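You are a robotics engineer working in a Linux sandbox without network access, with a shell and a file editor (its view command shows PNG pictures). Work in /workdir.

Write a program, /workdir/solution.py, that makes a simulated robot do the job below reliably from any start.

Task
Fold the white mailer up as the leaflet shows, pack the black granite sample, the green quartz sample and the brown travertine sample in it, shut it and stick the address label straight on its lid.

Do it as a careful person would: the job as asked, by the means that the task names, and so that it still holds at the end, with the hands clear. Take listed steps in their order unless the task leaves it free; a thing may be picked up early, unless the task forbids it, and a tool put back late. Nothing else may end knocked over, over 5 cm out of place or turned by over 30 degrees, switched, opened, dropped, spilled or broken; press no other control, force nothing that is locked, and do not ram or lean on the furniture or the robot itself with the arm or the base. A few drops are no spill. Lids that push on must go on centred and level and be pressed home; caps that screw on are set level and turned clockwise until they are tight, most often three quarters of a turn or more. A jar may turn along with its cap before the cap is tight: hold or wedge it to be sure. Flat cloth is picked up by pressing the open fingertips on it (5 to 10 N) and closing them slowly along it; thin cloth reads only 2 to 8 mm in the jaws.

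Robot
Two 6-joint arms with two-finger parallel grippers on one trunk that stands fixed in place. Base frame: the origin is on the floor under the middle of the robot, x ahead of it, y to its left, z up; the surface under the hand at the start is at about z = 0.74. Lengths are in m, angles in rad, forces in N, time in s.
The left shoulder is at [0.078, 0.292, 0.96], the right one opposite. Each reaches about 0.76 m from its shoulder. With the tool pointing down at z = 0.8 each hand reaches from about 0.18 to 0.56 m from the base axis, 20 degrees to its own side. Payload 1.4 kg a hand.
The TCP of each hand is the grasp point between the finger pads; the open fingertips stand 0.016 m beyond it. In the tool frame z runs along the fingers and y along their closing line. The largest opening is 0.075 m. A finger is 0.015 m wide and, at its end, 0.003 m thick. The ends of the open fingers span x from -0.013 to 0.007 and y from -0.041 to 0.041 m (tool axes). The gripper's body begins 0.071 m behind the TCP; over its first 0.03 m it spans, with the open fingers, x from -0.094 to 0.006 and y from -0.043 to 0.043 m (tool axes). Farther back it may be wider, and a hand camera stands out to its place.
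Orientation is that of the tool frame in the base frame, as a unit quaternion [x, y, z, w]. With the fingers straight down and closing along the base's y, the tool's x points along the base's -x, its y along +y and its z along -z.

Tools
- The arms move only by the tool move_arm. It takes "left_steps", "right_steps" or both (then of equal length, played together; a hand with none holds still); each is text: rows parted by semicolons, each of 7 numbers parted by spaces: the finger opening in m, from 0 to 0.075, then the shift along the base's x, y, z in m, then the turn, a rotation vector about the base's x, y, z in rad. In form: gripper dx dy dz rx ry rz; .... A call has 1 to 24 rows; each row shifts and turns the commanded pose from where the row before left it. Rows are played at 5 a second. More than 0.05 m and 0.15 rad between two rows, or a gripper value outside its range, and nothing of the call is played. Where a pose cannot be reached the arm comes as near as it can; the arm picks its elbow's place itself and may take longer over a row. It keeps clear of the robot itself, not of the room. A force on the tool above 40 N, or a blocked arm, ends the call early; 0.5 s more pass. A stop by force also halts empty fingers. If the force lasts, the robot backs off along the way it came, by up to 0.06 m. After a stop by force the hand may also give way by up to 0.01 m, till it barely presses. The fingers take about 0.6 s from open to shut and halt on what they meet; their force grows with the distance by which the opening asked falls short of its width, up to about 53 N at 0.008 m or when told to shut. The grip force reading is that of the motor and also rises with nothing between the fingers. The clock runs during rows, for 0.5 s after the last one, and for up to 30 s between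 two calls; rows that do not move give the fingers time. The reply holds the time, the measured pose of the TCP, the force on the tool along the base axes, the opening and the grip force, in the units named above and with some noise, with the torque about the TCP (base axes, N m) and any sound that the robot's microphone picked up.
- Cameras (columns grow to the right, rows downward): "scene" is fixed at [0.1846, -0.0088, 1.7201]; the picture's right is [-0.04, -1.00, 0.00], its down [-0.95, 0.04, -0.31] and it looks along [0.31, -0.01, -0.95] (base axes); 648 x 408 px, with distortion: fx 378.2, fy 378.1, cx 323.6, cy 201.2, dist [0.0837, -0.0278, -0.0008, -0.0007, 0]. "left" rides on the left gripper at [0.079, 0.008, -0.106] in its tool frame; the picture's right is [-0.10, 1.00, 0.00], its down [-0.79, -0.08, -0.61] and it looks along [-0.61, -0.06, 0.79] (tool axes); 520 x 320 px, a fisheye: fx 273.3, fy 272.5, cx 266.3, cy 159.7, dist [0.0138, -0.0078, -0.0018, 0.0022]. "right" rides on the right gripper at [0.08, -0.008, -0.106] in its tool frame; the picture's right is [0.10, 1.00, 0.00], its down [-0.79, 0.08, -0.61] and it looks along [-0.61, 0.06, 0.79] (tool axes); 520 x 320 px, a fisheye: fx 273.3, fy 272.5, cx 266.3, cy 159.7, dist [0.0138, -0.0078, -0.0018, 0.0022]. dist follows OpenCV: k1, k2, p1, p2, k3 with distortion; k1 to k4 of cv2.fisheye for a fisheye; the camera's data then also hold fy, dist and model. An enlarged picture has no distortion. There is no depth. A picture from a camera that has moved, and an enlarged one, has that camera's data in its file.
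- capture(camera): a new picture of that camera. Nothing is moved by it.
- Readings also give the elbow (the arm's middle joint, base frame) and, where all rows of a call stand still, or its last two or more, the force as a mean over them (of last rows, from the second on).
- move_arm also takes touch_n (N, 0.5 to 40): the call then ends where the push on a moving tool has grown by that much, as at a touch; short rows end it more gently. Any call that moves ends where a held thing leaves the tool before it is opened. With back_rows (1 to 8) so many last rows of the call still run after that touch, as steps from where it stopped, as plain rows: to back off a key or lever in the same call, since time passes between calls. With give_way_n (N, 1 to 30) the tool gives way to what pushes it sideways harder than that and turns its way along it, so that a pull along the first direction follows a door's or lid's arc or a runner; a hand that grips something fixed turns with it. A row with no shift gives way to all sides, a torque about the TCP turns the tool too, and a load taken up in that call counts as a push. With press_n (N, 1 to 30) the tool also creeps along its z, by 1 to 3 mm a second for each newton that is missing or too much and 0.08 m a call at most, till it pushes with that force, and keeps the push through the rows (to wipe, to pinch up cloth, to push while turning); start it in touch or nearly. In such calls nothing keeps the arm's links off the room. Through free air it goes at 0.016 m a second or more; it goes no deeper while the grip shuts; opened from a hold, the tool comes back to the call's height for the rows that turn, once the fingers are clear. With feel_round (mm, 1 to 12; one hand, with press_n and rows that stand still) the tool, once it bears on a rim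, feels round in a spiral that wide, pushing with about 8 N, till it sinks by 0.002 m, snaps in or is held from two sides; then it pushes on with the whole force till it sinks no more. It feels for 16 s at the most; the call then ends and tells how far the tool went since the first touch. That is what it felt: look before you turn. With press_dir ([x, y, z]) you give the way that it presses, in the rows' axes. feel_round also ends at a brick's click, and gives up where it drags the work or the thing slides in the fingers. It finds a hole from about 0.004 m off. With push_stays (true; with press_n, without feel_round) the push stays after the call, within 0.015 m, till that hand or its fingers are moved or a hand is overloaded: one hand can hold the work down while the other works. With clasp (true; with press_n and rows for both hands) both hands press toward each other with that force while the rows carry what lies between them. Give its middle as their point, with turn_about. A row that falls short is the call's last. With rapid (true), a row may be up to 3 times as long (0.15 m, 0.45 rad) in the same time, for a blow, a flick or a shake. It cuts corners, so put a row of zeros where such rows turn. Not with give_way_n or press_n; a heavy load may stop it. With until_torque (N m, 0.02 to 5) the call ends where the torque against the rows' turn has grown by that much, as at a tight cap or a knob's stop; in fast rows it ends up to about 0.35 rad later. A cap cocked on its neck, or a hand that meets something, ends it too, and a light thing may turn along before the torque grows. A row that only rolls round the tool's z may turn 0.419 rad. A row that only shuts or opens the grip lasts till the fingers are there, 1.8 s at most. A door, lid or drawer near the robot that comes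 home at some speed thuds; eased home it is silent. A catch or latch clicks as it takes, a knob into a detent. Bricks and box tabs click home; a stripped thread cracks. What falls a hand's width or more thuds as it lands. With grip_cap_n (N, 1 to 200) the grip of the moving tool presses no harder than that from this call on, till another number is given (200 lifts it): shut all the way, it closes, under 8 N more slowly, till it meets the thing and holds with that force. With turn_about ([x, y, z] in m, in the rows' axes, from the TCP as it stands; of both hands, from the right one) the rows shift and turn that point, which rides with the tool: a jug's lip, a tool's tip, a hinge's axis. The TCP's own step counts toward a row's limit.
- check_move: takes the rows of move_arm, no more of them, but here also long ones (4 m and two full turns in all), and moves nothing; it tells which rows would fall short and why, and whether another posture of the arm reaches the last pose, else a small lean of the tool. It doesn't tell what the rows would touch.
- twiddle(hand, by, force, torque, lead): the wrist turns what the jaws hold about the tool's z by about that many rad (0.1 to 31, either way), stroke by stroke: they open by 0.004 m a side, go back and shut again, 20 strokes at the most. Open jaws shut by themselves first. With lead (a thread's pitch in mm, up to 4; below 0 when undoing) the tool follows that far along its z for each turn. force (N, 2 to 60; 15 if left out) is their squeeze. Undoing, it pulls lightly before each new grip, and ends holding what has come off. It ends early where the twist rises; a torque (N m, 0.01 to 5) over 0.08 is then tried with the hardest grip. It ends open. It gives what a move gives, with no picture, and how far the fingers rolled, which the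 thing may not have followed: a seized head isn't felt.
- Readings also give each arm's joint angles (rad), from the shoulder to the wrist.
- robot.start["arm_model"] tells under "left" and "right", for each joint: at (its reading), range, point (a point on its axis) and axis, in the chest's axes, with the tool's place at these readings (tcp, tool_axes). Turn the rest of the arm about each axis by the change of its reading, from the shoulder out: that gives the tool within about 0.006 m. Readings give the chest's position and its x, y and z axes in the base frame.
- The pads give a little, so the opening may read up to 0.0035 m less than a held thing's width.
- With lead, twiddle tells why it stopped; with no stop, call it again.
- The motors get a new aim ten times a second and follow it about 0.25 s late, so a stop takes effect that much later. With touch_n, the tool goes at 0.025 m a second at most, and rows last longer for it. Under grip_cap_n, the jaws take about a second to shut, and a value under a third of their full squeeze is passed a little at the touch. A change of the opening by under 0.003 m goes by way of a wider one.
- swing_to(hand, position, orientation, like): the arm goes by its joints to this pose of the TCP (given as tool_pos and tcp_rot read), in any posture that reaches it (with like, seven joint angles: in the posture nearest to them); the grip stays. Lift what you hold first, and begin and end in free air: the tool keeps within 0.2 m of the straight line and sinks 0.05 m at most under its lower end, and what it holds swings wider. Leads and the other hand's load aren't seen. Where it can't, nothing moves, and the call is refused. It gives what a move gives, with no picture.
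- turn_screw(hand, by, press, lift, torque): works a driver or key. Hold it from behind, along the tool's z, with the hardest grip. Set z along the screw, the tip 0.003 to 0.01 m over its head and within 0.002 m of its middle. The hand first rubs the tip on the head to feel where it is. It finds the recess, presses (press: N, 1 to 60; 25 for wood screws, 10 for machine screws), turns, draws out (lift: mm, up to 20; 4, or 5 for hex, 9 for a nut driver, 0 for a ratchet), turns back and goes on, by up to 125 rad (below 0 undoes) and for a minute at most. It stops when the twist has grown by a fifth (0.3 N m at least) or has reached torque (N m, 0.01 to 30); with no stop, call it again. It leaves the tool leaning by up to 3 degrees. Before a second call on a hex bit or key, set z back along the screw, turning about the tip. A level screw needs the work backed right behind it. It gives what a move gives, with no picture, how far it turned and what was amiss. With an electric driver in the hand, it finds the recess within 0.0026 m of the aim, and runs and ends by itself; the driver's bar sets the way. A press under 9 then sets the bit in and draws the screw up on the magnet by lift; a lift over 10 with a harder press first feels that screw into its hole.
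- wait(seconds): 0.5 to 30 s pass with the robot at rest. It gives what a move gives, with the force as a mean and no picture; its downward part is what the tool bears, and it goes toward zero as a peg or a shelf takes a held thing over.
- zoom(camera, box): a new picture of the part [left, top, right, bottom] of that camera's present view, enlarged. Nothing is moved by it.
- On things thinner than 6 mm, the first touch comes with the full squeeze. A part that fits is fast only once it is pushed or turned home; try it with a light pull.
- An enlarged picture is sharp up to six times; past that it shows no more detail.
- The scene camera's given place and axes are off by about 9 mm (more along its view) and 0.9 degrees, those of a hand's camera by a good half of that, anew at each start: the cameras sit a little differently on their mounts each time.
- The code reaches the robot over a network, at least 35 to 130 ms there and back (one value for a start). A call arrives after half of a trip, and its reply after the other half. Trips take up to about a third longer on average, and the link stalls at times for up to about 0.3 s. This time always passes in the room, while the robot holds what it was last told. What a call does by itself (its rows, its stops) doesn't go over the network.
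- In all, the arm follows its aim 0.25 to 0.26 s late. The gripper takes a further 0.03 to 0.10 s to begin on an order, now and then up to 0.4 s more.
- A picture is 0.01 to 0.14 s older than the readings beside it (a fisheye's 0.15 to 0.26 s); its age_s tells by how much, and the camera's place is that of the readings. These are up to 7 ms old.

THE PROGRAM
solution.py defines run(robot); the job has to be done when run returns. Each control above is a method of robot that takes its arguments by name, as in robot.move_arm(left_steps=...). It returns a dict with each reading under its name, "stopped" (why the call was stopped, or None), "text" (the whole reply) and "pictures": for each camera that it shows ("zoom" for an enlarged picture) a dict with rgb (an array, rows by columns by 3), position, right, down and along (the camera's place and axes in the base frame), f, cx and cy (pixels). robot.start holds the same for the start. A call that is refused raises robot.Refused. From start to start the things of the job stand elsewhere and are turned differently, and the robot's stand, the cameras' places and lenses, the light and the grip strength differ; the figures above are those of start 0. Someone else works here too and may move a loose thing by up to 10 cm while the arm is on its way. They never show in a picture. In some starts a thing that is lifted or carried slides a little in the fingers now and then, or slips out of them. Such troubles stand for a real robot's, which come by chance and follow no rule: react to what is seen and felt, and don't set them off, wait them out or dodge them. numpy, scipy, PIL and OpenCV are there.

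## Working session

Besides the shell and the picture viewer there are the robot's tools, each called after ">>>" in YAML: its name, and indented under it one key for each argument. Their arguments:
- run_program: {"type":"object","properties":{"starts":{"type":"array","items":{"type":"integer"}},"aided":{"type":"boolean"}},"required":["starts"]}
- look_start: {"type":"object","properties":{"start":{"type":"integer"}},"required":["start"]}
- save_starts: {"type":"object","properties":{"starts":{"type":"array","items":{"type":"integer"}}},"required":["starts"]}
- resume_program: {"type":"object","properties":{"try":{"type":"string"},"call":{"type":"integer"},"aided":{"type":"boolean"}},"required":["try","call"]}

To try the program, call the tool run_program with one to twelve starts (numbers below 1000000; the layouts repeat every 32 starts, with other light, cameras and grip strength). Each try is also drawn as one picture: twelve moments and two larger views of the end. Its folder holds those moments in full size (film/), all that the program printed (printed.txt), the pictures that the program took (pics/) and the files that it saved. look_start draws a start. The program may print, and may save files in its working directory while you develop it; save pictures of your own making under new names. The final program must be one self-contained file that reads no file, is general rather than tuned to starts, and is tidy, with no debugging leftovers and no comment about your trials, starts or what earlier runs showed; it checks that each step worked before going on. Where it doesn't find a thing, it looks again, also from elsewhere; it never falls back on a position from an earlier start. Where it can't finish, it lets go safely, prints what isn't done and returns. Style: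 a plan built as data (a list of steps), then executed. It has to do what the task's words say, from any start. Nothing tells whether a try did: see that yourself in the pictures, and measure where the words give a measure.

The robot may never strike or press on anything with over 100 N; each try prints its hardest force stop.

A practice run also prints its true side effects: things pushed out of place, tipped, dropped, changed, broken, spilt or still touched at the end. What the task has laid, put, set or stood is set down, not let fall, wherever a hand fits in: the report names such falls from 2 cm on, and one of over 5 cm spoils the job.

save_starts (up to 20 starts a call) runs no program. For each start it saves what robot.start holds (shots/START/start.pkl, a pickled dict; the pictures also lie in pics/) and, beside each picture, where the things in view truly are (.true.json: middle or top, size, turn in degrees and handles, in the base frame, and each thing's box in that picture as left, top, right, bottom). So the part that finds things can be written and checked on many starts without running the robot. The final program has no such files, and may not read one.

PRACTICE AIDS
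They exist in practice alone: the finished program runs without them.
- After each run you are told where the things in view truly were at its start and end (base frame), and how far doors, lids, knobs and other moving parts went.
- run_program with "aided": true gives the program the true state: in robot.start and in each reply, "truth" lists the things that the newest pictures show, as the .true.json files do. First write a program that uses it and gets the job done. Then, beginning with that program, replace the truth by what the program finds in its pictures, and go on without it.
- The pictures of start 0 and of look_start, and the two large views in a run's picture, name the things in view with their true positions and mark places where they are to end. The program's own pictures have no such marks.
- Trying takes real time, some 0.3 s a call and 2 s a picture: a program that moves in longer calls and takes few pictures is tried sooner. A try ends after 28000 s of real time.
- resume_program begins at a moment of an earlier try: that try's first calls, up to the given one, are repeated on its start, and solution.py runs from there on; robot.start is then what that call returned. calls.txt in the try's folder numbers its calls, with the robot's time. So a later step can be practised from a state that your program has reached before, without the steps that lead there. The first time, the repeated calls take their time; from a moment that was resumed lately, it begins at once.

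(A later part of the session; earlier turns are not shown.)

```bash
cd /workdir; cat src/a_geom.py src/b_arms.py
```

```text
"""Folds the mailer, packs the three stone samples, shuts the lid and sticks the label on.

Lengths are in mm and angles in degrees; poses are 4 x 4 matrices.  A hand's pose is that of
the point between its fingertips.  The mailer's frame has u to the right and v toward the lid.
"""
import re

import cv2
import numpy as np
from scipy import ndimage, optimize
from scipy.spatial import cKDTree
from scipy.spatial.transform import Rotation

L, R = "left", "right"
SIDE = {L: -1, R: 1}
OTHER = {L: R, R: L}
EX, EY, UP = np.eye(3)
TABLE = 740.0
CARD = 3.0
TIP = 16.0
WIDE = 75.0


# ---------------------------------------------------------------- geometry

def unit(v):
    v = np.asarray(v, float)
    return v / np.linalg.norm(v)


def shift(*d):
    T = np.eye(4)
    T[:3, 3] = d[0] if len(d) == 1 else d
    return T


def turn(axis, angle, about=(0, 0, 0)):
    T = np.eye(4)
    T[:3, :3] = Rotation.from_rotvec(unit(axis) * np.radians(angle)).as_matrix()
    T[:3, 3] = about - T[:3, :3] @ about
    return T


def frame(at, z, y):
    z = unit(z)
    y = unit(y - z * np.dot(y, z))
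    T = shift(at)
    T[:3, :3] = np.column_stack([np.cross(y, z), y, z])
    return T


def inverse(T):
    return np.linalg.inv(T)


def apply(T, points):
    return np.asarray(points, float) @ T[:3, :3].T + T[:3, 3]


def rotvec(T):
    return np.degrees(Rotation.from_matrix(T[:3, :3]).as_rotvec())


def heading(angle):
    return np.array([np.cos(np.radians(angle)), np.sin(np.radians(angle)), 0.0])


def yaw_of(T):
    return np.degrees(np.arctan2(T[1, 0], T[0, 0]))


def wrap(angle, period=360.0):
    return (angle + period / 2) % period - period / 2


def lying(x, y, yaw, z=TABLE + CARD / 2):
    return shift(x, y, z) @ turn(UP, yaw)


def posed(x, y, z, yaw, pitch=0, roll=0):
    return lying(x, y, yaw, z) @ turn(EX, pitch) @ turn(EY, roll)


def blend(A, B, share):
    T = np.eye(4)
    T[:3, :3] = Rotation.from_rotvec(np.radians(rotvec(B @ inverse(A))) * share).as_matrix() @ A[:3, :3]
    T[:3, 3] = A[:3, 3] + (B - A)[:3, 3] * share
    return T


def sided(hand, T):
    """A pose given for the right hand in the mailer's frame, mirrored if it is for the left."""
    return T if hand == R else np.diag([-1, 1, 1, 1.0]) @ T @ np.diag([1, -1, 1, 1.0])


def tool(at, out, ahead, spin):
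    """A right hand that leans outward and toward +v; at spin 0 its jaws close along u, at 90 along v."""
    z = -unit([np.tan(np.radians(out)), np.tan(np.radians(ahead)), 1])
    return frame(at, z, np.cross(z, heading(spin - 90)))


def along_outline(outline, step):
    corners = np.array(outline, float)
    points = [np.linspace(a, b, max(1, int(np.linalg.norm(b - a) / step)), endpoint=False)
              for a, b in zip(corners, np.roll(corners, -1, 0))]
    return np.pad(np.vstack(points), ((0, 0), (0, 1)))


def inside(outline, points, rim=0.0):
    """Which points lie within a convex outline that runs anticlockwise."""
    corners = np.array(outline, float)
    sides = np.roll(corners, -1, 0) - corners
    normals = np.c_[sides[:, 1], -sides[:, 0]] / np.linalg.norm(sides, axis=1)[:, None]
    return (points[..., :2] @ normals.T - (corners * normals).sum(1)).max(-1) < rim


def over_outline(outline, step):
    low, high = np.min(outline, 0), np.max(outline, 0)
    grid = np.mgrid[low[0]:high[0]:step, low[1]:high[1]:step, :1].reshape(3, -1).T
    return np.vstack([grid[inside(outline, grid, -2)], along_outline(outline, step)])


def rectangle(a, b):
    return [(a / 2, -b / 2), (a / 2, b / 2), (-a / 2, b / 2), (-a / 2, -b / 2)]


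def block_points(T, size):
    """Points on the top and the sides of a block, whose pose is that of the middle of its foot."""
    outline = rectangle(*size[:2])
    rings = [along_outline(outline, 10) + (0, 0, z) for z in np.arange(0, size[2], 10)]
    return apply(T, np.vstack(rings + [over_outline(outline, 10) + (0, 0, size[2])]))


# ---------------------------------------------------------------- the mailer

def blank():
    """The panels of the flat blank: name -> (parent, point on the crease, way out, outline)."""
    def both(half):
        return half + [(-u, v) for u, v in half[::-1]]

    panels = {
        "base": (None, None, None, both([(83.2, -54), (83.2, 54)])),
        "front": ("base", (0, -54), (0, -1), both([(80.3, -128.5), (80.3, -54)])),
        "back": ("base", (0, 54), (0, 1), both([(80.3, 54), (80.3, 128.5)])),
        "lid": ("back", (0, 128.5), (0, 1), both([(72.3, 128.5), (72.3, 233)])),
        "flap": ("lid", (0, 233), (0, 1), both([(67.3, 233), (67.3, 279), (60.9, 294.6), (45.3, 301)])),
    }
    ear = [(80, 57), (129.3, 57), (129.3, 110.5), (104.5, 125), (80, 126)]
    wing = [(72.3, 130.3), (96, 136.6), (114, 149), (137.5, 175.5), (137.5, 203), (72.3, 225.5)]
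    for side, s in SIDE.items():
        for name, parent, at, outline in (
                ("outer", "base", 83.2, [(83.2, -55.2), (158.2, -55.2), (158.2, 55.2), (83.2, 55.2)]),
                ("top", side + " outer", 158.2, [(158.2, -51), (165, -51), (165, 51), (158.2, 51)]),
                ("inner", side + " top", 165, [(165, -51), (237.3, -48), (237.3, 48), (165, 51)]),
                ("back ear", "back", 80, ear),
                ("front ear", "front", 80, [(u, -v) for u, v in ear[::-1]]),
                ("wing", "lid", 72.3, wing)):
            panels[side + " " + name] = (parent, (s * at, 0), (s, 0), [(s * u, v) for u, v in outline[::s]])
    return panels


PANELS = blank()
PANEL_POINTS = {name: over_outline(panel[3], 10) for name, panel in PANELS.items()}


class Mailer:
    """The pose of the mailer's base and the angle of each crease."""

    def __init__(self, pose, angles=None):
        self.pose = pose
        self.angles = dict(angles or {})

    def bent(self, angles):
        return Mailer(self.pose, {**self.angles, **angles})

    def at(self, pose):
        return Mailer(pose, self.angles)

    def panel(self, name):
        """The transform from the flat blank to where this panel is."""
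        parent, point, out, _ = PANELS[name]
        if parent is None:
            return self.pose
        return self.panel(parent) @ turn(np.cross([*out, 0], UP), self.angles.get(name, 0.0), np.array([*point, 0.0]))

    def point(self, name, u, v, w=0.0):
        return apply(self.panel(name), (u, v, w))

    def grip(self, name, u, v, way, flip=1):
        """A hand with the panel between its fingers, which point along `way` in the flat blank."""
        return self.panel(name) @ frame((u, v, 0), heading(way), flip * UP)

    def points(self, without=()):
        return np.vstack([apply(self.panel(name), P) for name, P in PANEL_POINTS.items() if name not in without])


# ---------------------------------------------------------------- the arms

SHOULDER = {L: np.array([60.0, 300, 960]), R: np.array([60.0, -300, 960])}
UPPER_ARM, FOREARM, WRIST_LINK = 264.0, np.array([245.0, 60.0]), 74.0
WRIST = np.array([-44.0, 0, -182.3])
JOINT_MIDDLE, JOINT_SWAY = np.array([0, 15, 88.5, 0, 0, 0]), np.array([170, 103, 86.5, 88, 88, 118])
CHEST_X, CHEST_Z = 168.0, 875.0

# Balls that cover a finger (y from its inner face), the rest of the hand and the arm's links.
FINGER_BALLS = np.array([(0, 1, -5, 6), (-2, 3, -16, 8), (-14, 3, -16, 7), (-4, 5, -30, 10), (-26, 5, -30, 10), (-8, 9, -46, 14),
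                         (-42, 9, -46, 14), (-10, 13, -62, 16), (-44, 13, -62, 16), (-78, 13, -64, 16)], float)
HAND_BALLS = np.array([(x, y, -92, 24) for x in (-18, -44, -70) for y in (-22, 22)]
                      + [(20, 0, -135, 15), (52, 0, -135, 15), (86, 0, -131, 22), (-44, 0, -130, 36), (-44, 0, -160, 36)], float)
LINK_RADII = np.array([35, 35, 34, 36] + [41] * 6 + [43] * 2, float)
RADII = np.r_[FINGER_BALLS[:, 3], FINGER_BALLS[:, 3], HAND_BALLS[:, 3], LINK_RADII]
FINGERS = 2 * len(FINGER_BALLS)
GUARD = np.where(np.arange(len(RADII)) >= len(RADII) - len(LINK_RADII) - 2, 12.0, 0.0)


class Trouble(Exception):
    """A step did not work out."""


def joints_for(hand, T):
    """The arm's joint angles (rad) for hand poses, and how many degrees they keep from their ends."""
    wrist = T[..., :3, :3] @ WRIST + T[..., :3, 3] - SHOULDER[hand]
    swing = np.arctan2(wrist[..., 1], wrist[..., 0])
    out = np.stack([np.cos(swing), np.sin(swing), 0 * swing], -1)
    x, z = T[..., :3, 0], T[..., :3, 2]
    sideways = np.arcsin(np.clip(np.sum(z * np.cross(UP, out), -1), -1, 1))
    pitch = np.arctan2(-z[..., 2], np.sum(z * out, -1))
    top = np.sin(pitch)[..., None] * out + np.cos(pitch)[..., None] * UP
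    roll = np.arctan2(np.sum(np.cross(x, top) * z, -1), -np.sum(x * top, -1))
    radius = np.sum(wrist * out, -1)
    far, high = radius - 20 - WRIST_LINK * np.cos(pitch), wrist[..., 2] + WRIST_LINK * np.sin(pitch)
    span, lower = np.hypot(far, high), np.linalg.norm(FOREARM)
    lift = np.arctan2(far, high) - np.arccos(np.clip((UPPER_ARM ** 2 + span ** 2 - lower ** 2) / (2 * UPPER_ARM * span), -1, 1))
    slope = np.arctan2(UPPER_ARM * np.cos(lift) - high, far - UPPER_ARM * np.sin(lift)) + np.arctan2(FOREARM[1], FOREARM[0])
    q = np.stack([swing, lift, slope - lift + np.pi / 2, pitch - slope, sideways, roll], -1)
    spare = (JOINT_SWAY - np.abs(np.degrees(q) - JOINT_MIDDLE)).min(-1)
    return q, np.minimum(spare, np.minimum(UPPER_ARM + lower - 8 - span, radius - 110) / 2)


def arm_at(hand, q):
    """The hand's poses for joint angles, and the middles of the balls that cover the links."""
    q = np.moveaxis(q, -1, 0)[..., None]
    out = np.cos(q[0]) * EX + np.sin(q[0]) * EY

    def axes(slope):
        return np.cos(slope) * out - np.sin(slope) * UP, np.sin(slope) * out + np.cos(slope) * UP

    slope = q[1] + q[2] - np.pi / 2
    along, top = axes(slope + q[3])
    shoulder = SHOULDER[hand] + 20 * out
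    elbow = shoulder + UPPER_ARM * axes(q[1])[1]
    knuckle = elbow + FOREARM[0] * axes(slope)[0] + FOREARM[1] * axes(slope)[1]
    wrist = knuckle + WRIST_LINK * along
    z = np.cos(q[4]) * along + np.sin(q[4]) * np.cross(UP, out)
    x = np.sin(q[5]) * np.cross(top, z) - np.cos(q[5]) * top
    T = np.zeros(x.shape[:-1] + (4, 4))
    T[..., :3, :] = np.stack([x, np.cross(z, x), z, wrist - WRIST[0] * x - WRIST[2] * z], -1)
    T[..., 3, 3] = 1
    links = [wrist, wrist + 40 * top, (wrist + knuckle) / 2, knuckle] + [elbow + (knuckle - elbow) * t for t in np.arange(6) / 6]
    return T, np.stack(links + [shoulder + (elbow - shoulder) * t for t in (0.4, 0.7)], -2)


def balls_at(hand, q, gap):
    T, links = arm_at(hand, q)
    finger = FINGER_BALLS[:, :3] + (0, gap / 2, 0)
    local = np.vstack([finger, finger * (1, -1, 1), HAND_BALLS[:, :3]])
    return np.concatenate([local @ np.swapaxes(T[..., :3, :3], -1, -2) + T[..., None, :3, 3], links], -2)


class Room:
    """What an arm has to keep clear of: the table, the chest, points on things and the other arm."""

    def __init__(self, points, other=None):
        self.tree = cKDTree(points)
        self.other = other

    def clearance(self, balls):
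        """The free space round each ball."""
        fixed = np.minimum(balls[..., 2] - TABLE, np.maximum(balls[..., 0] - CHEST_X, balls[..., 2] - CHEST_Z) + RADII / 3)
        free = np.minimum(fixed, self.tree.query(balls, distance_upper_bound=90)[0])
        if self.other is not None:
            squares = (balls ** 2).sum(-1)[..., None] + (self.other ** 2).sum(-1) - 2 * balls @ self.other.T
            free = np.minimum(free, (np.sqrt(np.abs(squares)) - RADII - GUARD).min(-1) - GUARD)
        return free - RADII

    def route(self, hand, start, goal, gap):
        """Joint angles to go through, bent away from all that is near the straight way."""
        def ways(bends, count):
            t = np.linspace(0, 1, count)[:, None]
            shapes = np.stack([np.interp(t[:, 0], np.linspace(0, 1, 5), row) for row in np.eye(5)[1:4]], 1)
            q = start + t * (goal - start) + shapes @ bends
            limit = np.maximum(np.radians(JOINT_SWAY - 4), np.abs(start + t * (goal - start) - np.radians(JOINT_MIDDLE)))
            return np.radians(JOINT_MIDDLE) + np.clip(q - np.radians(JOINT_MIDDLE), -limit, limit)

        def judge(bends, count):
            balls = balls_at(hand, ways(bends, count), gap)
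            free = self.clearance(balls).min(-1)
            steps = np.linalg.norm(np.diff(balls[..., :-len(LINK_RADII), :], axis=-3), axis=-1).max(-1)
            danger = np.exp(np.minimum((24 - np.minimum(free[..., 1:], free[..., :-1] + steps) + steps / 4) / 5, 12))
            return (steps * (1 + danger)).sum(-1), free, steps.sum(-1)

        rng = np.random.default_rng(0)
        best = np.zeros((3, 6))
        count = int(np.clip(judge(best, 12)[2] / 12, 8, 48))
        cost, free, _ = judge(best, count)
        wanted = min(22, free[0] - 3, free[-1] - 3)
        straight = free.min() >= wanted and (np.mean(free > 20) > 0.6 or count < 12)
        for spread in () if straight else (0.1, 0.3, 0.15, 0.5, 0.2, 0.1, 0.35, 0.15, 0.08, 0.1, 0.05, 0.05):
            noise = (rng.normal(size=(40, 1, 6)) * [[0.7], [1], [0.7]] + rng.normal(size=(40, 3, 6)) / 2) * [0.5, 0.7, 0.7, 1, 1, 1]
            tries = best * rng.uniform(0.6, 1.05, (40, 1, 1)) + spread * noise
            costs, frees, _ = judge(tries, count)
            if costs.min() < cost:
                best, cost, free = tries[costs.argmin()], costs.min(), frees[costs.argmin()]
        if free.min() < min(wanted, 4) - 3:
            raise Trouble("the %s hand has no free way" % hand)
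        return ways(best, 13 if best.any() else 2 + int(np.abs(goal - start).max() / 0.25))[1:]


class Arms:
    """Moves the hands through poses and keeps track of what they were last told."""

    def __init__(self, robot):
        self.robot = robot
        self.reply = robot.start
        self.heard = ""
        self.carrying = False
        self.aim = {hand: self.pose(hand) for hand in SIDE}
        self.gap = {hand: min(WIDE, self.opening(hand)) for hand in SIDE}

    def pose(self, hand):
        T = shift(1000 * np.array(self.reply[hand + "_tool_pos"]))
        T[:3, :3] = Rotation.from_quat(self.reply[hand + "_tcp_rot"]).as_matrix()
        return T @ shift(0, 0, TIP)

    def opening(self, hand):
        return 1000 * self.reply[hand + "_opening"]

    def force(self, hand):
        return np.array(self.reply[hand + "_wrist_force"])

    def balls(self, hand):
        return balls_at(hand, joints_for(hand, self.pose(hand))[0], self.gap[hand])

    def _rows(self, paths, gaps, step):
        """The rows of move_arm for these poses, and for each row the number of the pose it leads to."""
        rows, leads_to = {hand: [] for hand in paths}, []
        for i in range(len(next(iter(paths.values())))):
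            legs = {}
            for hand, poses in paths.items():
                a, b = (T @ shift(0, 0, -TIP) for T in (poses[i - 1] if i else self.aim[hand], poses[i]))
                legs[hand] = np.r_[(b - a)[:3, 3] / 1000, np.radians(rotvec(b @ inverse(a)))]
            size = max(max(np.linalg.norm(leg[:3]) * 1000, np.linalg.norm(leg[3:]) * 220) for leg in legs.values())
            count = max(1, int(np.ceil(size / step)))
            leads_to += [i] * count
            for hand, leg in legs.items():
                rows[hand] += [" ".join("%.6f" % x for x in (gaps[hand][i] / 1000, *leg / count))] * count
        return rows, leads_to

    def move(self, paths, gaps=None, step=30, **options):
        """Runs the hands through their lists of poses; True where a touch ended it."""
        gaps = {hand: np.broadcast_to((gaps or {}).get(hand, self.gap[hand]), len(poses)) for hand, poses in paths.items()}
        rows, leads_to = self._rows(paths, gaps, step)
        self.gap.update({hand: gaps[hand][-1] for hand in paths})
        fell_short = False
        for first in range(0, len(leads_to), 24):
            self.reply = self.robot.move_arm(**{hand + "_steps": ";".join(rows[hand][first:first + 24]) for hand in rows}, **options)
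            self.heard += self.reply["text"]
            why = self.reply["stopped"]
            misses = re.findall(r"short by ([\d.]+) m and ([\d.]+) rad", self.reply["text"])
            fell_short = fell_short or bool(misses)
            out_of_reach = any(float(far) > 0.02 or float(angle) > 0.2 for far, angle in misses)
            if why or out_of_reach:
                self.unload(*paths)
                if why and "left the tool" in why and not self.carrying:
                    row = re.search(r"row (\d+)", why)
                    rest = leads_to[min(first + (int(row.group(1)) if row else 1), len(leads_to)) - 1]
                    return self.move({hand: paths[hand][rest:] for hand in paths}, {hand: gaps[hand][rest:] for hand in paths}, step, **options)
                if out_of_reach or "touch_n" not in options:
                    raise Trouble(why or "a pose is out of reach")
                return True
        self.aim.update({hand: self.pose(hand) if fell_short else poses[-1] for hand, poses in paths.items()})
        return False

    def follow(self, paths, gaps=None, slack=15, step=10, **options):
        """Like move, but at each pose makes up for what the soft joints fall short, by `slack` at most."""
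        lead = {hand: np.zeros((2, 3)) for hand in paths}
        for i in range(len(next(iter(paths.values())))):
            for _ in range(3):
                self.move({hand: [poses[i]] for hand, poses in paths.items()}, gaps and {hand: gaps[hand][i] for hand in gaps}, step, **options)
                most = 0
                for hand, poses in paths.items():
                    now = self.pose(hand)
                    wish = lead[hand] + [(poses[i] - now)[:3, 3], 3 * rotvec(poses[i] @ inverse(now))]
                    more = wish * np.minimum(1, slack / (np.linalg.norm(wish, axis=1, keepdims=True) + 1e-9)) - lead[hand]
                    lead[hand] += more
                    self.aim[hand] = shift(-more[0]) @ turn(more[1] + 1e-9, -np.linalg.norm(more[1]) / 3, poses[i][:3, 3]) @ self.aim[hand]
                    most = max(most, np.linalg.norm(more[0]))
                if most < 2.5:
                    break

    def go(self, hand, *poses, gap=None, **options):
        return self.move({hand: poses}, None if gap is None else {hand: gap}, **options)

    def back_off(self, hand, distance, **options):
        self.go(hand, self.aim[hand] @ shift(0, 0, -distance), **options)

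    def lift(self, hand, height, **options):
        return self.go(hand, shift(0, 0, height) @ self.aim[hand], **options)

    def travel(self, hand, T, things, gap=None):
        """Goes through free air, round the things and the other arm."""
        gap = self.gap[hand] if gap is None else gap
        goal, spare = joints_for(hand, T)
        if spare < -3:
            raise Trouble("the %s hand cannot take a pose" % hand)
        self.unload(hand)
        way = Room(things, self.balls(OTHER[hand])).route(hand, joints_for(hand, self.aim[hand])[0], goal, max(gap, self.gap[hand]))
        self.go(hand, *arm_at(hand, way)[0], gap=gap)

    def jaws(self, hand, gap, **options):
        self.go(hand, *[self.aim[hand]] * 3, gap=gap, **options)

    def settle(self, goals):
        """Makes up for what the soft joints fall short of the goals."""
        self.unload(*goals)
        self.move({hand: [T] for hand, T in goals.items()})

    def unload(self, *hands):
        """Takes the places of hands that bear nothing as what they were told."""
        self.aim.update({hand: self.pose(hand) for hand in hands})

    def touch(self, hand, depth, force=7):
        """Lowers a hand till it meets something."""
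        return self.lift(hand, -depth, touch_n=force)

    def press(self, hand, force):
        """Lets a hand that touches something bear down on it from now on."""
        self.go(hand, *[self.aim[hand]] * 8, press_n=force, press_dir=[0, 0, -1], push_stays=True)
        self.unload(hand)

    def wait(self, seconds):
        self.reply = self.robot.wait(seconds=seconds)
        self.heard += self.reply["text"]
```

```bash
cd /workdir; cat dev/n.py dev/s071.py dev/s064.py; cat solution.py; cat lg.sh
```

```text
import sys,glob,pickle,json,time
for _f in sorted(glob.glob('/workdir/src/[a-y]_*.py')): exec(compile(open(_f).read(),_f,'exec'))
np.set_printoptions(precision=1,suppress=True,linewidth=200)
_s=open('/workdir/dev/aid.py').read(); _s=_s[_s.index('NAMES='):].replace('def posed','def _posed')
exec(_s)
BOXED={'front':85,'back':88,'right front ear':90,'right back ear':90,'left front ear':90,'left back ear':90,'right outer':90,'right top':88,'right inner':92,'left outer':90,'left top':93,'left inner':86}
def down(x,y,z): return frame((x,y,z),-UP,EY)
import sys; sys.path.insert(0,'/workdir/dev')
from n import *
def wedge(M,la,f,s,r,out=42,u=0,wa=4,wb=4,open_to=None,slope=None):
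    m=M.bent({'lid':la,'flap':f}); A=m.point('lid',u,128.5+s,-wa); B=m.point('flap',u,233+r,-wb)
    if open_to: B=A+open_to*M.pose[:3,:3]@[0,-np.cos(np.radians(slope)),np.sin(np.radians(slope))]
    y=unit(B-A); U=M.pose[:3,0]; d=np.cross(U,y); z=np.cos(np.radians(out))*d*np.sign(-d[2])+np.sin(np.radians(out))*U
    T=frame((A+B)/2,z,y)
    if T[:3,0]@U>0: T=frame((A+B)/2,z,-y)
    return T,min(75,np.linalg.norm(B-A))
WEDGE=[(46,25,82,52),(46,40,84,55),(46,55,84,55),(46,70,80,54),(46,85,76,53),(46,100,72,51),(46,112,70,50),(46,120,70,49),(52,120,70,48),(58,116,70,46),(63,112,70,43)]
def shutlid(D,la=28,peak=60):
    a=D.a; M=D.M()
    def G(f,la=la): return M.bent({'lid':la,'flap':f}).grip('flap',38,233+25,270,1)
    a.aim[R]=G(0)
    a.go(R,*[shift(0,0,-3)@G(f) for f in (10,20,30,40,50,peak)],step=12); D.box('twist'); a.wait(5)
    a.go(R,*[shift(0,0,-3)@G(f) for f in (53,44,36)],step=12); M=D.M(); D.box('back'); D.hand(R)
    S,g=wedge(M,29,40,82,55,open_to=2,slope=0,u=-10); U=shift(25,0,5)@S; a.travel(L,U,M.points(),g); a.settle({L:U}); a.go(L,S); D.box('L on lid'); D.hand(L)
    a.jaws(R,30); a.back_off(R,55); M=D.M()
    H=M.pose@tool((80,-5,76),28,-22,-50); U=shift(0,0,12)@H@shift(0,0,-25); a.travel(R,U,M.points(),0); a.settle({R:U}); a.go(R,shift(0,0,10)@H); a.touch(R,30); D.hand(R,'touch'); a.press(R,20); D.box('held'); print(f1((inverse(M.pose)@a.pose(R))[:3,3]))
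    for l in (38,46):
        T,g=wedge(M,l,40,80,55,open_to=2,slope=8); a.go(L,T,step=6); D.box('lid %d'%l); D.hand(L)
    a.settle({L:T}); D.box('settled')
    a.go(L,*[wedge(M,45,40,82,55,open_to=x,slope=s_)[0] for x,s_ in ((10,20),(25,28),(50,28))],gap=[10,25,50],step=8); D.box('opened')
    for x in WEDGE:
        T,g=wedge(M,*x); a.go(L,T,gap=g,step=6); D.box(str(x)); D.hand(L)
    for la,sl in ((66,-3),(74,0),(82,3),(87,5)):
        T,g=wedge(M,la,90,72,40,open_to=75,slope=sl); a.go(L,T,gap=g,step=6); D.box(str(la))
    D.hand(L); a.lift(R,25); a.back_off(R,40); a.touch(L,25,9); D.box('touch'); D.hand(L); a.press(L,14); D.box('pressed'); a.wait(8)
    a.lift(L,60,step=6); D.box('off'); a.wait(5); D.box('later')
import sys; sys.path.insert(0,'/workdir/dev')
from s059 import *
BOXED={'front':85,'back':88,'right front ear':90,'right back ear':90,'left front ear':90,'left back ear':90,'right outer':90,'right top':88,'right inner':92,'left outer':90,'left top':93,'left inner':86}
PSI={L:35,R:54}
def wings(D,la=30):
    a=D.a; M=D.M()
    def W(th,lid,dz=0): m=M.bent({'left wing':th,'right wing':th,'lid':lid}); return {h:shift(0,0,dz)@WG(m,h,47,69,PSI[h]) for h in SIDE}
    S=W(0,0); a.swing({h:S[h]@shift(0,0,-70) for h in SIDE},{L:36,R:36}); a.settle({h:S[h]@shift(0,0,-70) for h in SIDE}); off={h:shift((a.aim[h]-S[h]@shift(0,0,-70))[:3,3]) for h in SIDE}
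    def go(*xs,gap=None,step=12): Ws=[W(*x) for x in xs]; a.move({h:[off[h]@w[h] for w in Ws] for h in SIDE},None if gap is None else {L:gap,R:gap},step); D.box(str(xs[-1])); D.hand(L); D.hand(R)
    go((0,0)); go((0,0),(0,0),(0,0),gap=0)
    go((15,0,-2),(30,0,-4),(45,0,-4),(60,0,-4),(75,0,-4),(94,0,-4)); go((94,6,-4),(94,12,-4)); go((94,20,-4)); go((92,la,-4))
def twist(D,la=28,peak=62):
    a=D.a; M=D.M()
    def G(f): return M.bent({'lid':la,'flap':f}).grip('flap',38,233+25,270,1)
    a.jaws(R,24); a.go(R,a.aim[R]@shift(0,0,-50)); a.go(R,shift(-30,-40,30)@a.aim[R]); D.box('R off')
    S=G(0)@shift(0,0,-70); a.swing({R:S},{R:40}); a.settle({R:S}); off=shift((a.aim[R]-S)[:3,3]); a.go(R,off@G(0)); a.jaws(R,0); D.box('flap gripped'); D.inhand(R,'flap')
    a.jaws(L,24); a.go(L,a.aim[L]@shift(0,0,-50)); a.go(L,shift(0,120,30)@a.aim[L]); D.box('L off')
    for fs in ((10,20,30),(40,50,peak)):
        a.go(R,*[shift(0,0,-3)@off@G(f) for f in fs],step=12); D.box('twist'); D.hand(R)
    D.r.wait(seconds=5); a.go(R,*[off@G(f) for f in (50,40,30)],step=12); a.jaws(R,30); a.go(R,a.aim[R]@shift(0,0,-70)); D.box('twisted')
def tuck(D):
    a=D.a; M=D.M()
    def F(la,f,r,tilt,w=5): return M.pose@tool(R,Mailer(np.eye(4),{**M.angles,'lid':la,'flap':f}).point('flap',28,233+r,-w),15,-tilt,0)
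    def T(la,w=5): return M.pose@tool(L,Mailer(np.eye(4),{**M.angles,'lid':la}).point('lid',35,128.5+80,-w),40,-10,0)
    S=F(33,30,45,15,25); a.go(R,shift(0,0,60)@a.aim[R]); a.swing({R:S},{R:0}); a.settle({R:S}); off=shift((a.aim[R]-S)[:3,3]); D.box('over flap')
    for x in ((38,40,50,15),(38,55,54,22),(38,72,54,30),(39,90,54,40),(40,105,54,48),(42,118,54,55)):
        a.go(R,off@F(*x),step=8); D.box(str(x))
    D.hand(R); S=T(30,25); a.swing({L:shift(0,0,50)@S},{L:0}); a.go(L,S); a.settle({L:S}); ol=shift((a.aim[L]-S)[:3,3]); D.box('over lid')
    for x in ((45,120,52,55),(52,118,45,55),(58,114,36,55),(64,110,27,55)):
        a.move({R:[off@F(*x)],L:[ol@T(x[0])]},step=6); D.box(str(x))
    a.go(R,a.aim[R]@shift(0,0,-60)); D.box('R out')
    a.go(L,ol@T(72),ol@T(80),ol@T(86),step=8); D.box('86'); D.hand(L); a.go(L,ol@T(100),touch_n=9); D.box('touch'); D.hand(L); a.press(L,14); D.box('pressed'); D.r.wait(seconds=8)
    a.go(L,shift(0,0,60)@a.aim[L],step=6); D.box('off'); D.r.wait(seconds=5); D.box('later')
def twist2(D,la=28,peak=62):
    a=D.a; M=D.M(); off=shift((a.aim[R]-M.bent({'lid':la,'flap':0}).grip('flap',38,233+25,270,1))[:3,3]); print(f1(off[:3,3]))
    def G(f,la=la): return M.bent({'lid':la,'flap':f}).grip('flap',38,233+25,270,1)
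    a.go(R,*[shift(0,0,-3)@off@G(0,l) for l in (36,44,52,60,66)],step=12); D.box('over-closed'); D.hand(R); D.r.wait(seconds=5)
    a.go(R,*[shift(0,0,-3)@off@G(f,l) for f,l in ((8,58),(17,50),(26,42),(36,34),(48,la),(peak,la))],step=12); D.box('twist'); D.hand(R)
    D.r.wait(seconds=5); a.go(R,*[off@G(f,l) for f,l in ((48,32),(34,38))],step=12); a.jaws(R,30); a.go(R,a.aim[R]@shift(0,0,-60)); D.box('twisted')
def twist2(D,la=28,peak=62):
    a=D.a; M=D.M(); off=shift((a.aim[R]-M.bent({'lid':la,'flap':0}).grip('flap',38,233+25,270,1))[:3,3]); print(f1(off[:3,3]))
    def G(f,la=la): return M.bent({'lid':la,'flap':f}).grip('flap',38,233+25,270,1)
    a.go(R,*[shift(0,0,-3)@off@G(f) for f in (10,20,30,40,50,peak)],step=12); D.box('twist'); D.hand(R); D.r.wait(seconds=5)
    a.go(R,*[shift(0,0,-3)@off@G(f,l) for f,l in ((53,35),(44,42),(36,49))],step=12); D.box('closer'); D.hand(R)
    D.r.wait(seconds=4); a.go(R,off@G(36,45)); a.jaws(R,40); D.box('open'); a.go(R,a.aim[R]@shift(0,0,-55)); D.box('twisted')
def tuck(D):
    a=D.a; M=D.M()
    def F(v,h,tilt): return M.pose@tool(R,(28,v,h-1.5),12,-tilt,0)
    def T(la,w=5): return M.pose@tool(L,Mailer(np.eye(4),{**M.angles,'lid':la}).point('lid',35,128.5+80,-w),40,-10,0)
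    S=F(-120,185,0); a.swing({R:shift(-20,0,0)@S},{R:0}); a.go(R,S); a.settle({R:S}); off=shift((a.aim[R]-S)[:3,3]); D.box('over flap')
    for x in ((-118,150,0),(-114,125,3),(-104,105,8),(-88,94,18),(-70,91,28),(-54,90,36),(-40,90,40)):
        a.go(R,off@F(*x),step=8); D.box(str(x))
    D.hand(R); S=T(34,25); a.swing({L:shift(0,0,30)@S},{L:0}); a.go(L,S); a.settle({L:S}); ol=shift((a.aim[L]-S)[:3,3]); D.box('over lid')
    for x in (45,52,58,65):
        a.go(L,ol@T(x),step=6); D.box(str(x))
    a.go(R,a.aim[R]@shift(0,0,-60)); D.box('R out')
    a.go(L,ol@T(72),ol@T(80),ol@T(86),step=8); D.box('86'); D.hand(L); a.go(L,ol@T(100),touch_n=9); D.box('touch'); D.hand(L); a.press(L,14); D.box('pressed'); D.r.wait(seconds=8)
    a.go(L,shift(0,0,60)@a.aim[L],step=6); D.box('off'); D.r.wait(seconds=5); D.box('later')
import sys; sys.path.insert(0,'/workdir/dev')
from s071 import *
@guarded
def run(D):
    a=D.a; D.T.M=M=Mailer(posed(426,-69,741.5,-95),{**BOXED,'lid':29,'left wing':87,'right wing':87}); a.gap[L]=24; a.gap[R]=0
    shutlid(D); a.travel(L,down(300,300,950),D.M().points()); D.r.capture(camera='scene')
#!/bin/bash
# prints the newest log, leaving out the angles named as arguments
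R=$(ls -d /workdir/runs/* | tail -1); P='s/ e[01] / /'
for k in "$@"; do P="$P; s/ $k=-\?[0-9]*?\?//"; done
sed "$P" $R/log.txt | cut -c1-220; echo $R; date
```

```bash
cd /workdir; cat dev/aid.py; cat dev/s059.py; cat dev/s027.py dev/s030.py
```

```text
import sys; sys.path.insert(0,'/workdir/dev')
from plan import *
exec(open('/workdir/dev/b_old.py').read())
NAMES={'front wall':'front','back wall':'back','lid':'lid'}
for s_ in SIDE: NAMES.update({s_+' outer wall':s_+' outer',s_+' wall top':s_+' top',s_+' inner wall':s_+' inner',s_+' front ear':s_+' front ear',s_+' back ear':s_+' back ear',s_+' lid wing':s_+' wing'})
MID={'base':(0,0),'front':(0,-91.3),'back':(0,91.3),'lid':(0,181),'flap':(0,266)}
for s_,k_ in SIDE.items(): MID.update({s_+' outer':(k_*121,0),s_+' top':(k_*161.8,0),s_+' inner':(k_*202,0),s_+' front ear':(k_*104,-90.2),s_+' back ear':(k_*104,90.2),s_+' wing':(k_*99.3,181)})
def pname(n):
    n=n.replace('white mailer ','')
    return NAMES.get(n,'flap' if 'flap' in n else None)
class Truth:
    def __init__(s): s.M=None; s.things={}
    def __call__(s,reply):
        T={t['name']:t for t in reply.get('truth',[])}; s.things.update(T); s.seen=set()
        m=T.get('white mailer')
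        if s.M is None: s.M=Mailer(lying(*(1000*np.array(m['centre'][:2])),m['yaw']))
        A=dict(s.M.angles); obs=[]
        for n,t in T.items():
            k=pname(n)
            if k and 'now' in t: A[k]=t['now']; obs.append((k,t)); s.seen.add(k)
        M0=Mailer(np.eye(4),A); P=[];Q=[]
        def known(k): return k=='base' or (k in s.seen and known(PANELS[k][0]))
        for k,t in obs:
            if known(k): P.append(M0.point(k,*MID[k])); Q.append(np.array(t['centre'])*1000+[0,0,0.3])
        if m and 'lid' not in s.seen and False: P.append(np.zeros(3)); Q.append(np.array(m['centre'])*1000)
        if len(P)>=3:
            P=np.array(P);Q=np.array(Q); r=Rotation.align_vectors(Q-Q.mean(0),P-P.mean(0))[0].as_matrix()
            X=np.eye(4); X[:3,:3]=r; X[:3,3]=Q.mean(0)-r@P.mean(0); s.err=np.abs(apply(X,P)-Q).max()
        else: X=s.M.pose; s.err=-1
        if m and m['centre'][2]<0.7435:
            fl=[t for k,t in obs if PANELS[k][0]=='base' and 'axis' in t]; yaw=m['yaw']
            X0=lying(*(1000*np.array(m['centre'][:2])),yaw)
            if len(P)>=3:
                a_=P[:,:2]-P[:,:2].mean(0); b_=Q[:,:2]-Q[:,:2].mean(0); y2=np.degrees(np.arctan2((a_[:,0]*b_[:,1]-a_[:,1]*b_[:,0]).sum(),(a_*b_).sum()))
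                if abs(wrap(y2-yaw))<1: X0=lying(*(1000*np.array(m['centre'][:2])),y2)
            X=X0
        s.M=Mailer(X,A); return s.M
def euler(T): return Rotation.from_matrix(T[:3,:3]).as_euler('ZXY',degrees=True)
def posed(x,y,z,yaw,pitch=0,roll=0): return shift(x,y,z)@turn(UP,yaw)@turn(EX,pitch)@turn(EY,roll)
def sh(n): return ''.join(w[0] for w in n.split()).upper() if ' ' in n else n
def f1(v,n=0): return '('+' '.join('%.*f'%(n,x) for x in v)+')'
class Dev:
    def __init__(s,robot):
        sys.stdout=open('log.txt','w',buffering=1); s.a=Arms(robot); s.T=Truth(); s.r=robot
        if 'truth' in robot.start: s.T(robot.start)
    def M(s): return s.T(s.a.reply)
    def box(s,tag=''):
        M=s.M(); snd=[l for l in s.a.reply['text'].split('\n') if 'sound' in l or 'click' in l or 'thud' in l]
        print('  ',tag,'t=%.0f'%s.a.reply.get('time_s',0),f1(M.pose[:3,3]),f1(euler(M.pose)),'e%.0f'%s.T.err,' '.join('%s=%.0f%s'%(sh(k),v,'' if k in s.T.seen else '?') for k,v in sorted(M.angles.items()) if abs(v)>0.7),*snd)
    def hand(s,h,tag='',M=None):
        a=s.a; P=a.pose(h); D=P@inverse(a.aim[h])
        print(tag,h[0].upper(),f1(P[:3,3]),'d',f1(P[:3,3]-a.aim[h][:3,3]),f1(rotvec(D)),'F',f1(a.force(h)),'g%.1f'%a.opening(h))
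    def inhand(s,h,name):
        X=inverse(s.M().panel(name))@s.a.pose(h)
        print('   ',h,'in',name,f1(X[:3,3]),'z',f1(X[:3,2],2),'y',f1(X[:3,1],2))

def guarded(f):
    def run(robot):
        D=Dev(robot)
        try: f(D)
        except Trouble as e:
            print('TROUBLE',e); print(*[l[:300] for l in D.a.reply['text'].split('\n') if 'reach' in l or 'joint angles' in l],sep='\n'); D.hand(L); D.hand(R); D.box('end')
            import traceback; print(''.join(traceback.format_tb(e.__traceback__)[1:3])[-600:])
    return run
import sys; sys.path.insert(0,'/workdir/dev')
from s056 import *
STONES=('black granite sample','green quartz sample','brown travertine sample')
def stone(D,k,lean=30):
    a=D.a; M=D.M()
    def grasp():
        t=D.T.things[STONES[k]]; c=1000*np.array(t['centre'])
        def G(yaw): return shift(c[0],c[1],TABLE)@turn(UP,yaw)@tool(L,(0,-3,0),0,-lean,0)
        return max((G(t['yaw']),G(t['yaw']+180)),key=lambda T:min(joints_for(L,T)[1],joints_for(L,shift(0,0,120)@T)[1]))
    T=grasp(); off=hover(D,L,T,40,68,120); D.M(); T=grasp(); print('off',f1(off[:3,3]),f1(T[:3,3])); a.go(L,off@shift(0,0,40)@T,off@shift(0,0,22)@T)
    a.go(L,off@shift(0,0,-20)@T,touch_n=6); print('table at',f1((a.pose(L)-T)[:3,3])); a.go(L,shift(0,0,2)@a.aim[L]); a.jaws(L,0,grip_cap_n=200); D.hand(L,'grip')
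    a.carrying=True; a.go(L,shift(0,0,120)@a.aim[L]); D.hand(L,'up')
    P=M.pose@tool(L,(0,-1,1.5+16*k+5),0,-lean,0); U=shift(0,-0,110-16*k)@P@shift(0,0,-20); V=shift(-40,200,30)@U; a.swing({L:V}); a.go(L,U); a.settle({L:U}); off=shift((a.aim[L]-U)[:3,3])
    a.go(L,off@shift(0,0,60-16*k)@P,off@shift(0,0,15)@P); a.go(L,off@shift(0,0,-20)@P,touch_n=6); print('set at',f1((a.pose(L)-P)[:3,3])); a.carrying=False; a.jaws(L,56); a.go(L,shift(0,0,60-16*k)@P,U,V); D.box('stone')
    t=D.T.things[STONES[k]]; print(f1(apply(inverse(M.pose),1000*np.array(t['centre']))),t['yaw'],t.get('tilt'))
def WG(M,h,r=45,s=68,psi=50):
    k=SIDE[h]; return M.grip(h+' wing',k*(72.3+r),128.5+s,(180+psi) if h==R else -psi,k)
def wings(D,la=38):
    a=D.a; M=D.M()
    def W(th,lid,dz=0): m=M.bent({'left wing':th,'right wing':th,'lid':lid}); return {h:shift(0,0,dz)@WG(m,h) for h in SIDE}
    S=W(0,0); a.swing({h:S[h]@shift(0,0,-70) for h in SIDE},{L:36,R:36}); a.settle({h:S[h]@shift(0,0,-70) for h in SIDE}); off={h:shift((a.aim[h]-S[h]@shift(0,0,-70))[:3,3]) for h in SIDE}
    def go(*xs,gap=None,step=12): Ws=[W(*x) for x in xs]; a.move({h:[off[h]@w[h] for w in Ws] for h in SIDE},None if gap is None else {L:gap,R:gap},step); D.box(str(xs[-1])); D.hand(L); D.hand(R)
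    go((0,0)); go((0,0),(0,0),(0,0),gap=0); D.inhand(L,'left wing'); D.inhand(R,'right wing')
    go((15,0),(30,0),(45,0)); go((60,0),(75,0),(93,0)); go((93,6,-2),(93,12,-3)); go((93,20,-3),(93,28,-3)); go((91,la,-3))
import sys; sys.path.insert(0,'/workdir/dev')
from fast import *
def down(x,y,z): return frame((x,y,z),-UP,EY)
def first(D,M):
    a=D.a
    a.swing({L:down(300,330,930),R:down(330,-230,930)},{R:0})
    H=M.pose@frame((35,0,1.5),(-0.35,0,-1),-EX)
    a.swing({R:shift(0,0,50)@H}); a.go(R,shift(0,0,15)@H); a.go(R,shift(0,0,-15)@H,touch_n=7); a.press(R,20)
    g=60
    def P(s,h,lean,skew,yaw,cx=-6):
        return M.pose@shift(-237.3+s,0,h-1.5)@turn(EY,-lean)@turn(UP,-yaw)@turn(EX,skew)@frame((0,0,0),-UP,EX*-1)@shift(-cx,-g/2,0)
    a.swing({L:P(-14,60,12,-4,10)},{L:g}); a.unload(L); a.go(L,P(-14,15,12,-4,10)); a.go(L,P(-14,-15,12,-4,10),touch_n=6)
    z0=(a.pose(L)-P(-14,0,12,-4,10))[2,3]; S=shift(0,0,z0)
    a.go(L,*[S@P(*x) for x in [(20,-1,12,-4,10),(23,30,12,-4,10)]],step=6); D.box('lift')
    a.go(L,*[S@P(*x) for x in [(23,30,12,30,10),(23,30,12,30,-10),(23,30,25,0,-10,6),(23,28,45,0,0,6),(25,26,64,0,0,6),(45,18,64,0,0,6)]],step=14); D.box('walk')
    a.go(L,M.bent({'left outer':8,'left top':9,'left inner':9}).grip('left inner',-194,0,0,-1),gap=25,step=10); a.jaws(L,0); D.box('grip'); D.inhand(L,'left inner')
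    a.go(R,shift(0,0,80)@a.aim[R]); a.swing({R:down(300,-330,950)},{R:60})
def carried(T,A): return Mailer(T,droop(T,A))
def GL(M): return M.grip('left inner',-194,0,0,-1)
def front(D,M):
    a=D.a
    a.go(L,shift(0,0,170)@a.aim[L],step=20); D.box('up')
    P0=np.array((428,-3,960,-40,-18,32.)); P1=np.array((439,-32,958,-77,59,25.))
    def at(t,ang): return carried(fposed(*(P0+(P1-P0)*t)),{'front':ang})
    def GR(m): return m.grip('front',50,-96,90,-1)
    m=at(0,0); a.swing({L:GL(m),R:GR(m)@shift(0,0,-70)}); a.settle({L:GL(m)}); D.box('P0'); print(m.angles); D.r.capture(camera='scene'); D.r.capture(camera='right')
    print('err of R grip',f1((inverse(GR(m))@GR(D.M()))[:3,3]))
    a.go(R,GR(m)); a.jaws(R,0); D.box('gripped'); D.inhand(R,'front')
    for ts in ((.1,.2,.3),(.4,.5,.6),(.7,.8,.9,1)):
        ms=[at(t,135*t) for t in ts]; a.move({L:[GL(m) for m in ms],R:[GR(m) for m in ms]},step=20); D.box('tw'); D.hand(L); D.hand(R)
    D.r.capture(camera='scene')
    ms=[at(t,135*t) for t in (.9,.8,.7,.63)]; a.move({L:[GL(m) for m in ms],R:[GR(m) for m in ms]},step=20); D.box('back')
    a.jaws(R,40); a.go(R,a.aim[R]@shift(0,0,-70)); D.box('free'); D.inhand(L,'left inner'); D.r.capture(camera='scene')
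def run(robot):
    D=Dev(robot); a=D.a; M=D.M(); D.box()
    first(D,M); front(D,M)
import sys; sys.path.insert(0,'/workdir/dev')
from s027 import *
def hinged(x,y,h,yaw,slope,p): return shift(x,y,TABLE+h)@turn(UP,yaw)@turn(EY,slope)@turn(EX,p)@shift(0,-54,0)
def back(D,hold=20):
    a=D.a
    def G(x,h,yaw,slope,p): return GL(Mailer(hinged(x,-63,h,yaw,slope,p)))
    a.swing({L:G(450,270,-86,20,-45),R:down(250,-380,960)}); D.box('start'); D.r.capture(camera='scene')
    for x in ((435,170,-89,16,-50),(410,100,-91,12,-58),(400,70,-93,10,-75),(400,55,-94,8,-95),(400,45,-94,8,-115),(400,45,-94,8,-135),(400,45,-94,8,-145)):
        a.go(L,G(*x),step=20); D.box(str(x)); D.hand(L); print(f1(np.degrees(a.reply['left_joint angles'])))
    D.r.capture(camera='scene'); D.r.wait(seconds=hold)
    for x in ((400,50,-94,8,-115),(400,60,-94,10,-90),(400,110,-92,14,-70),(420,180,-86,20,-30),(420,180,-80,20,0)):
        a.go(L,G(*x),step=20); D.box(str(x))
    D.r.capture(camera='scene')
```

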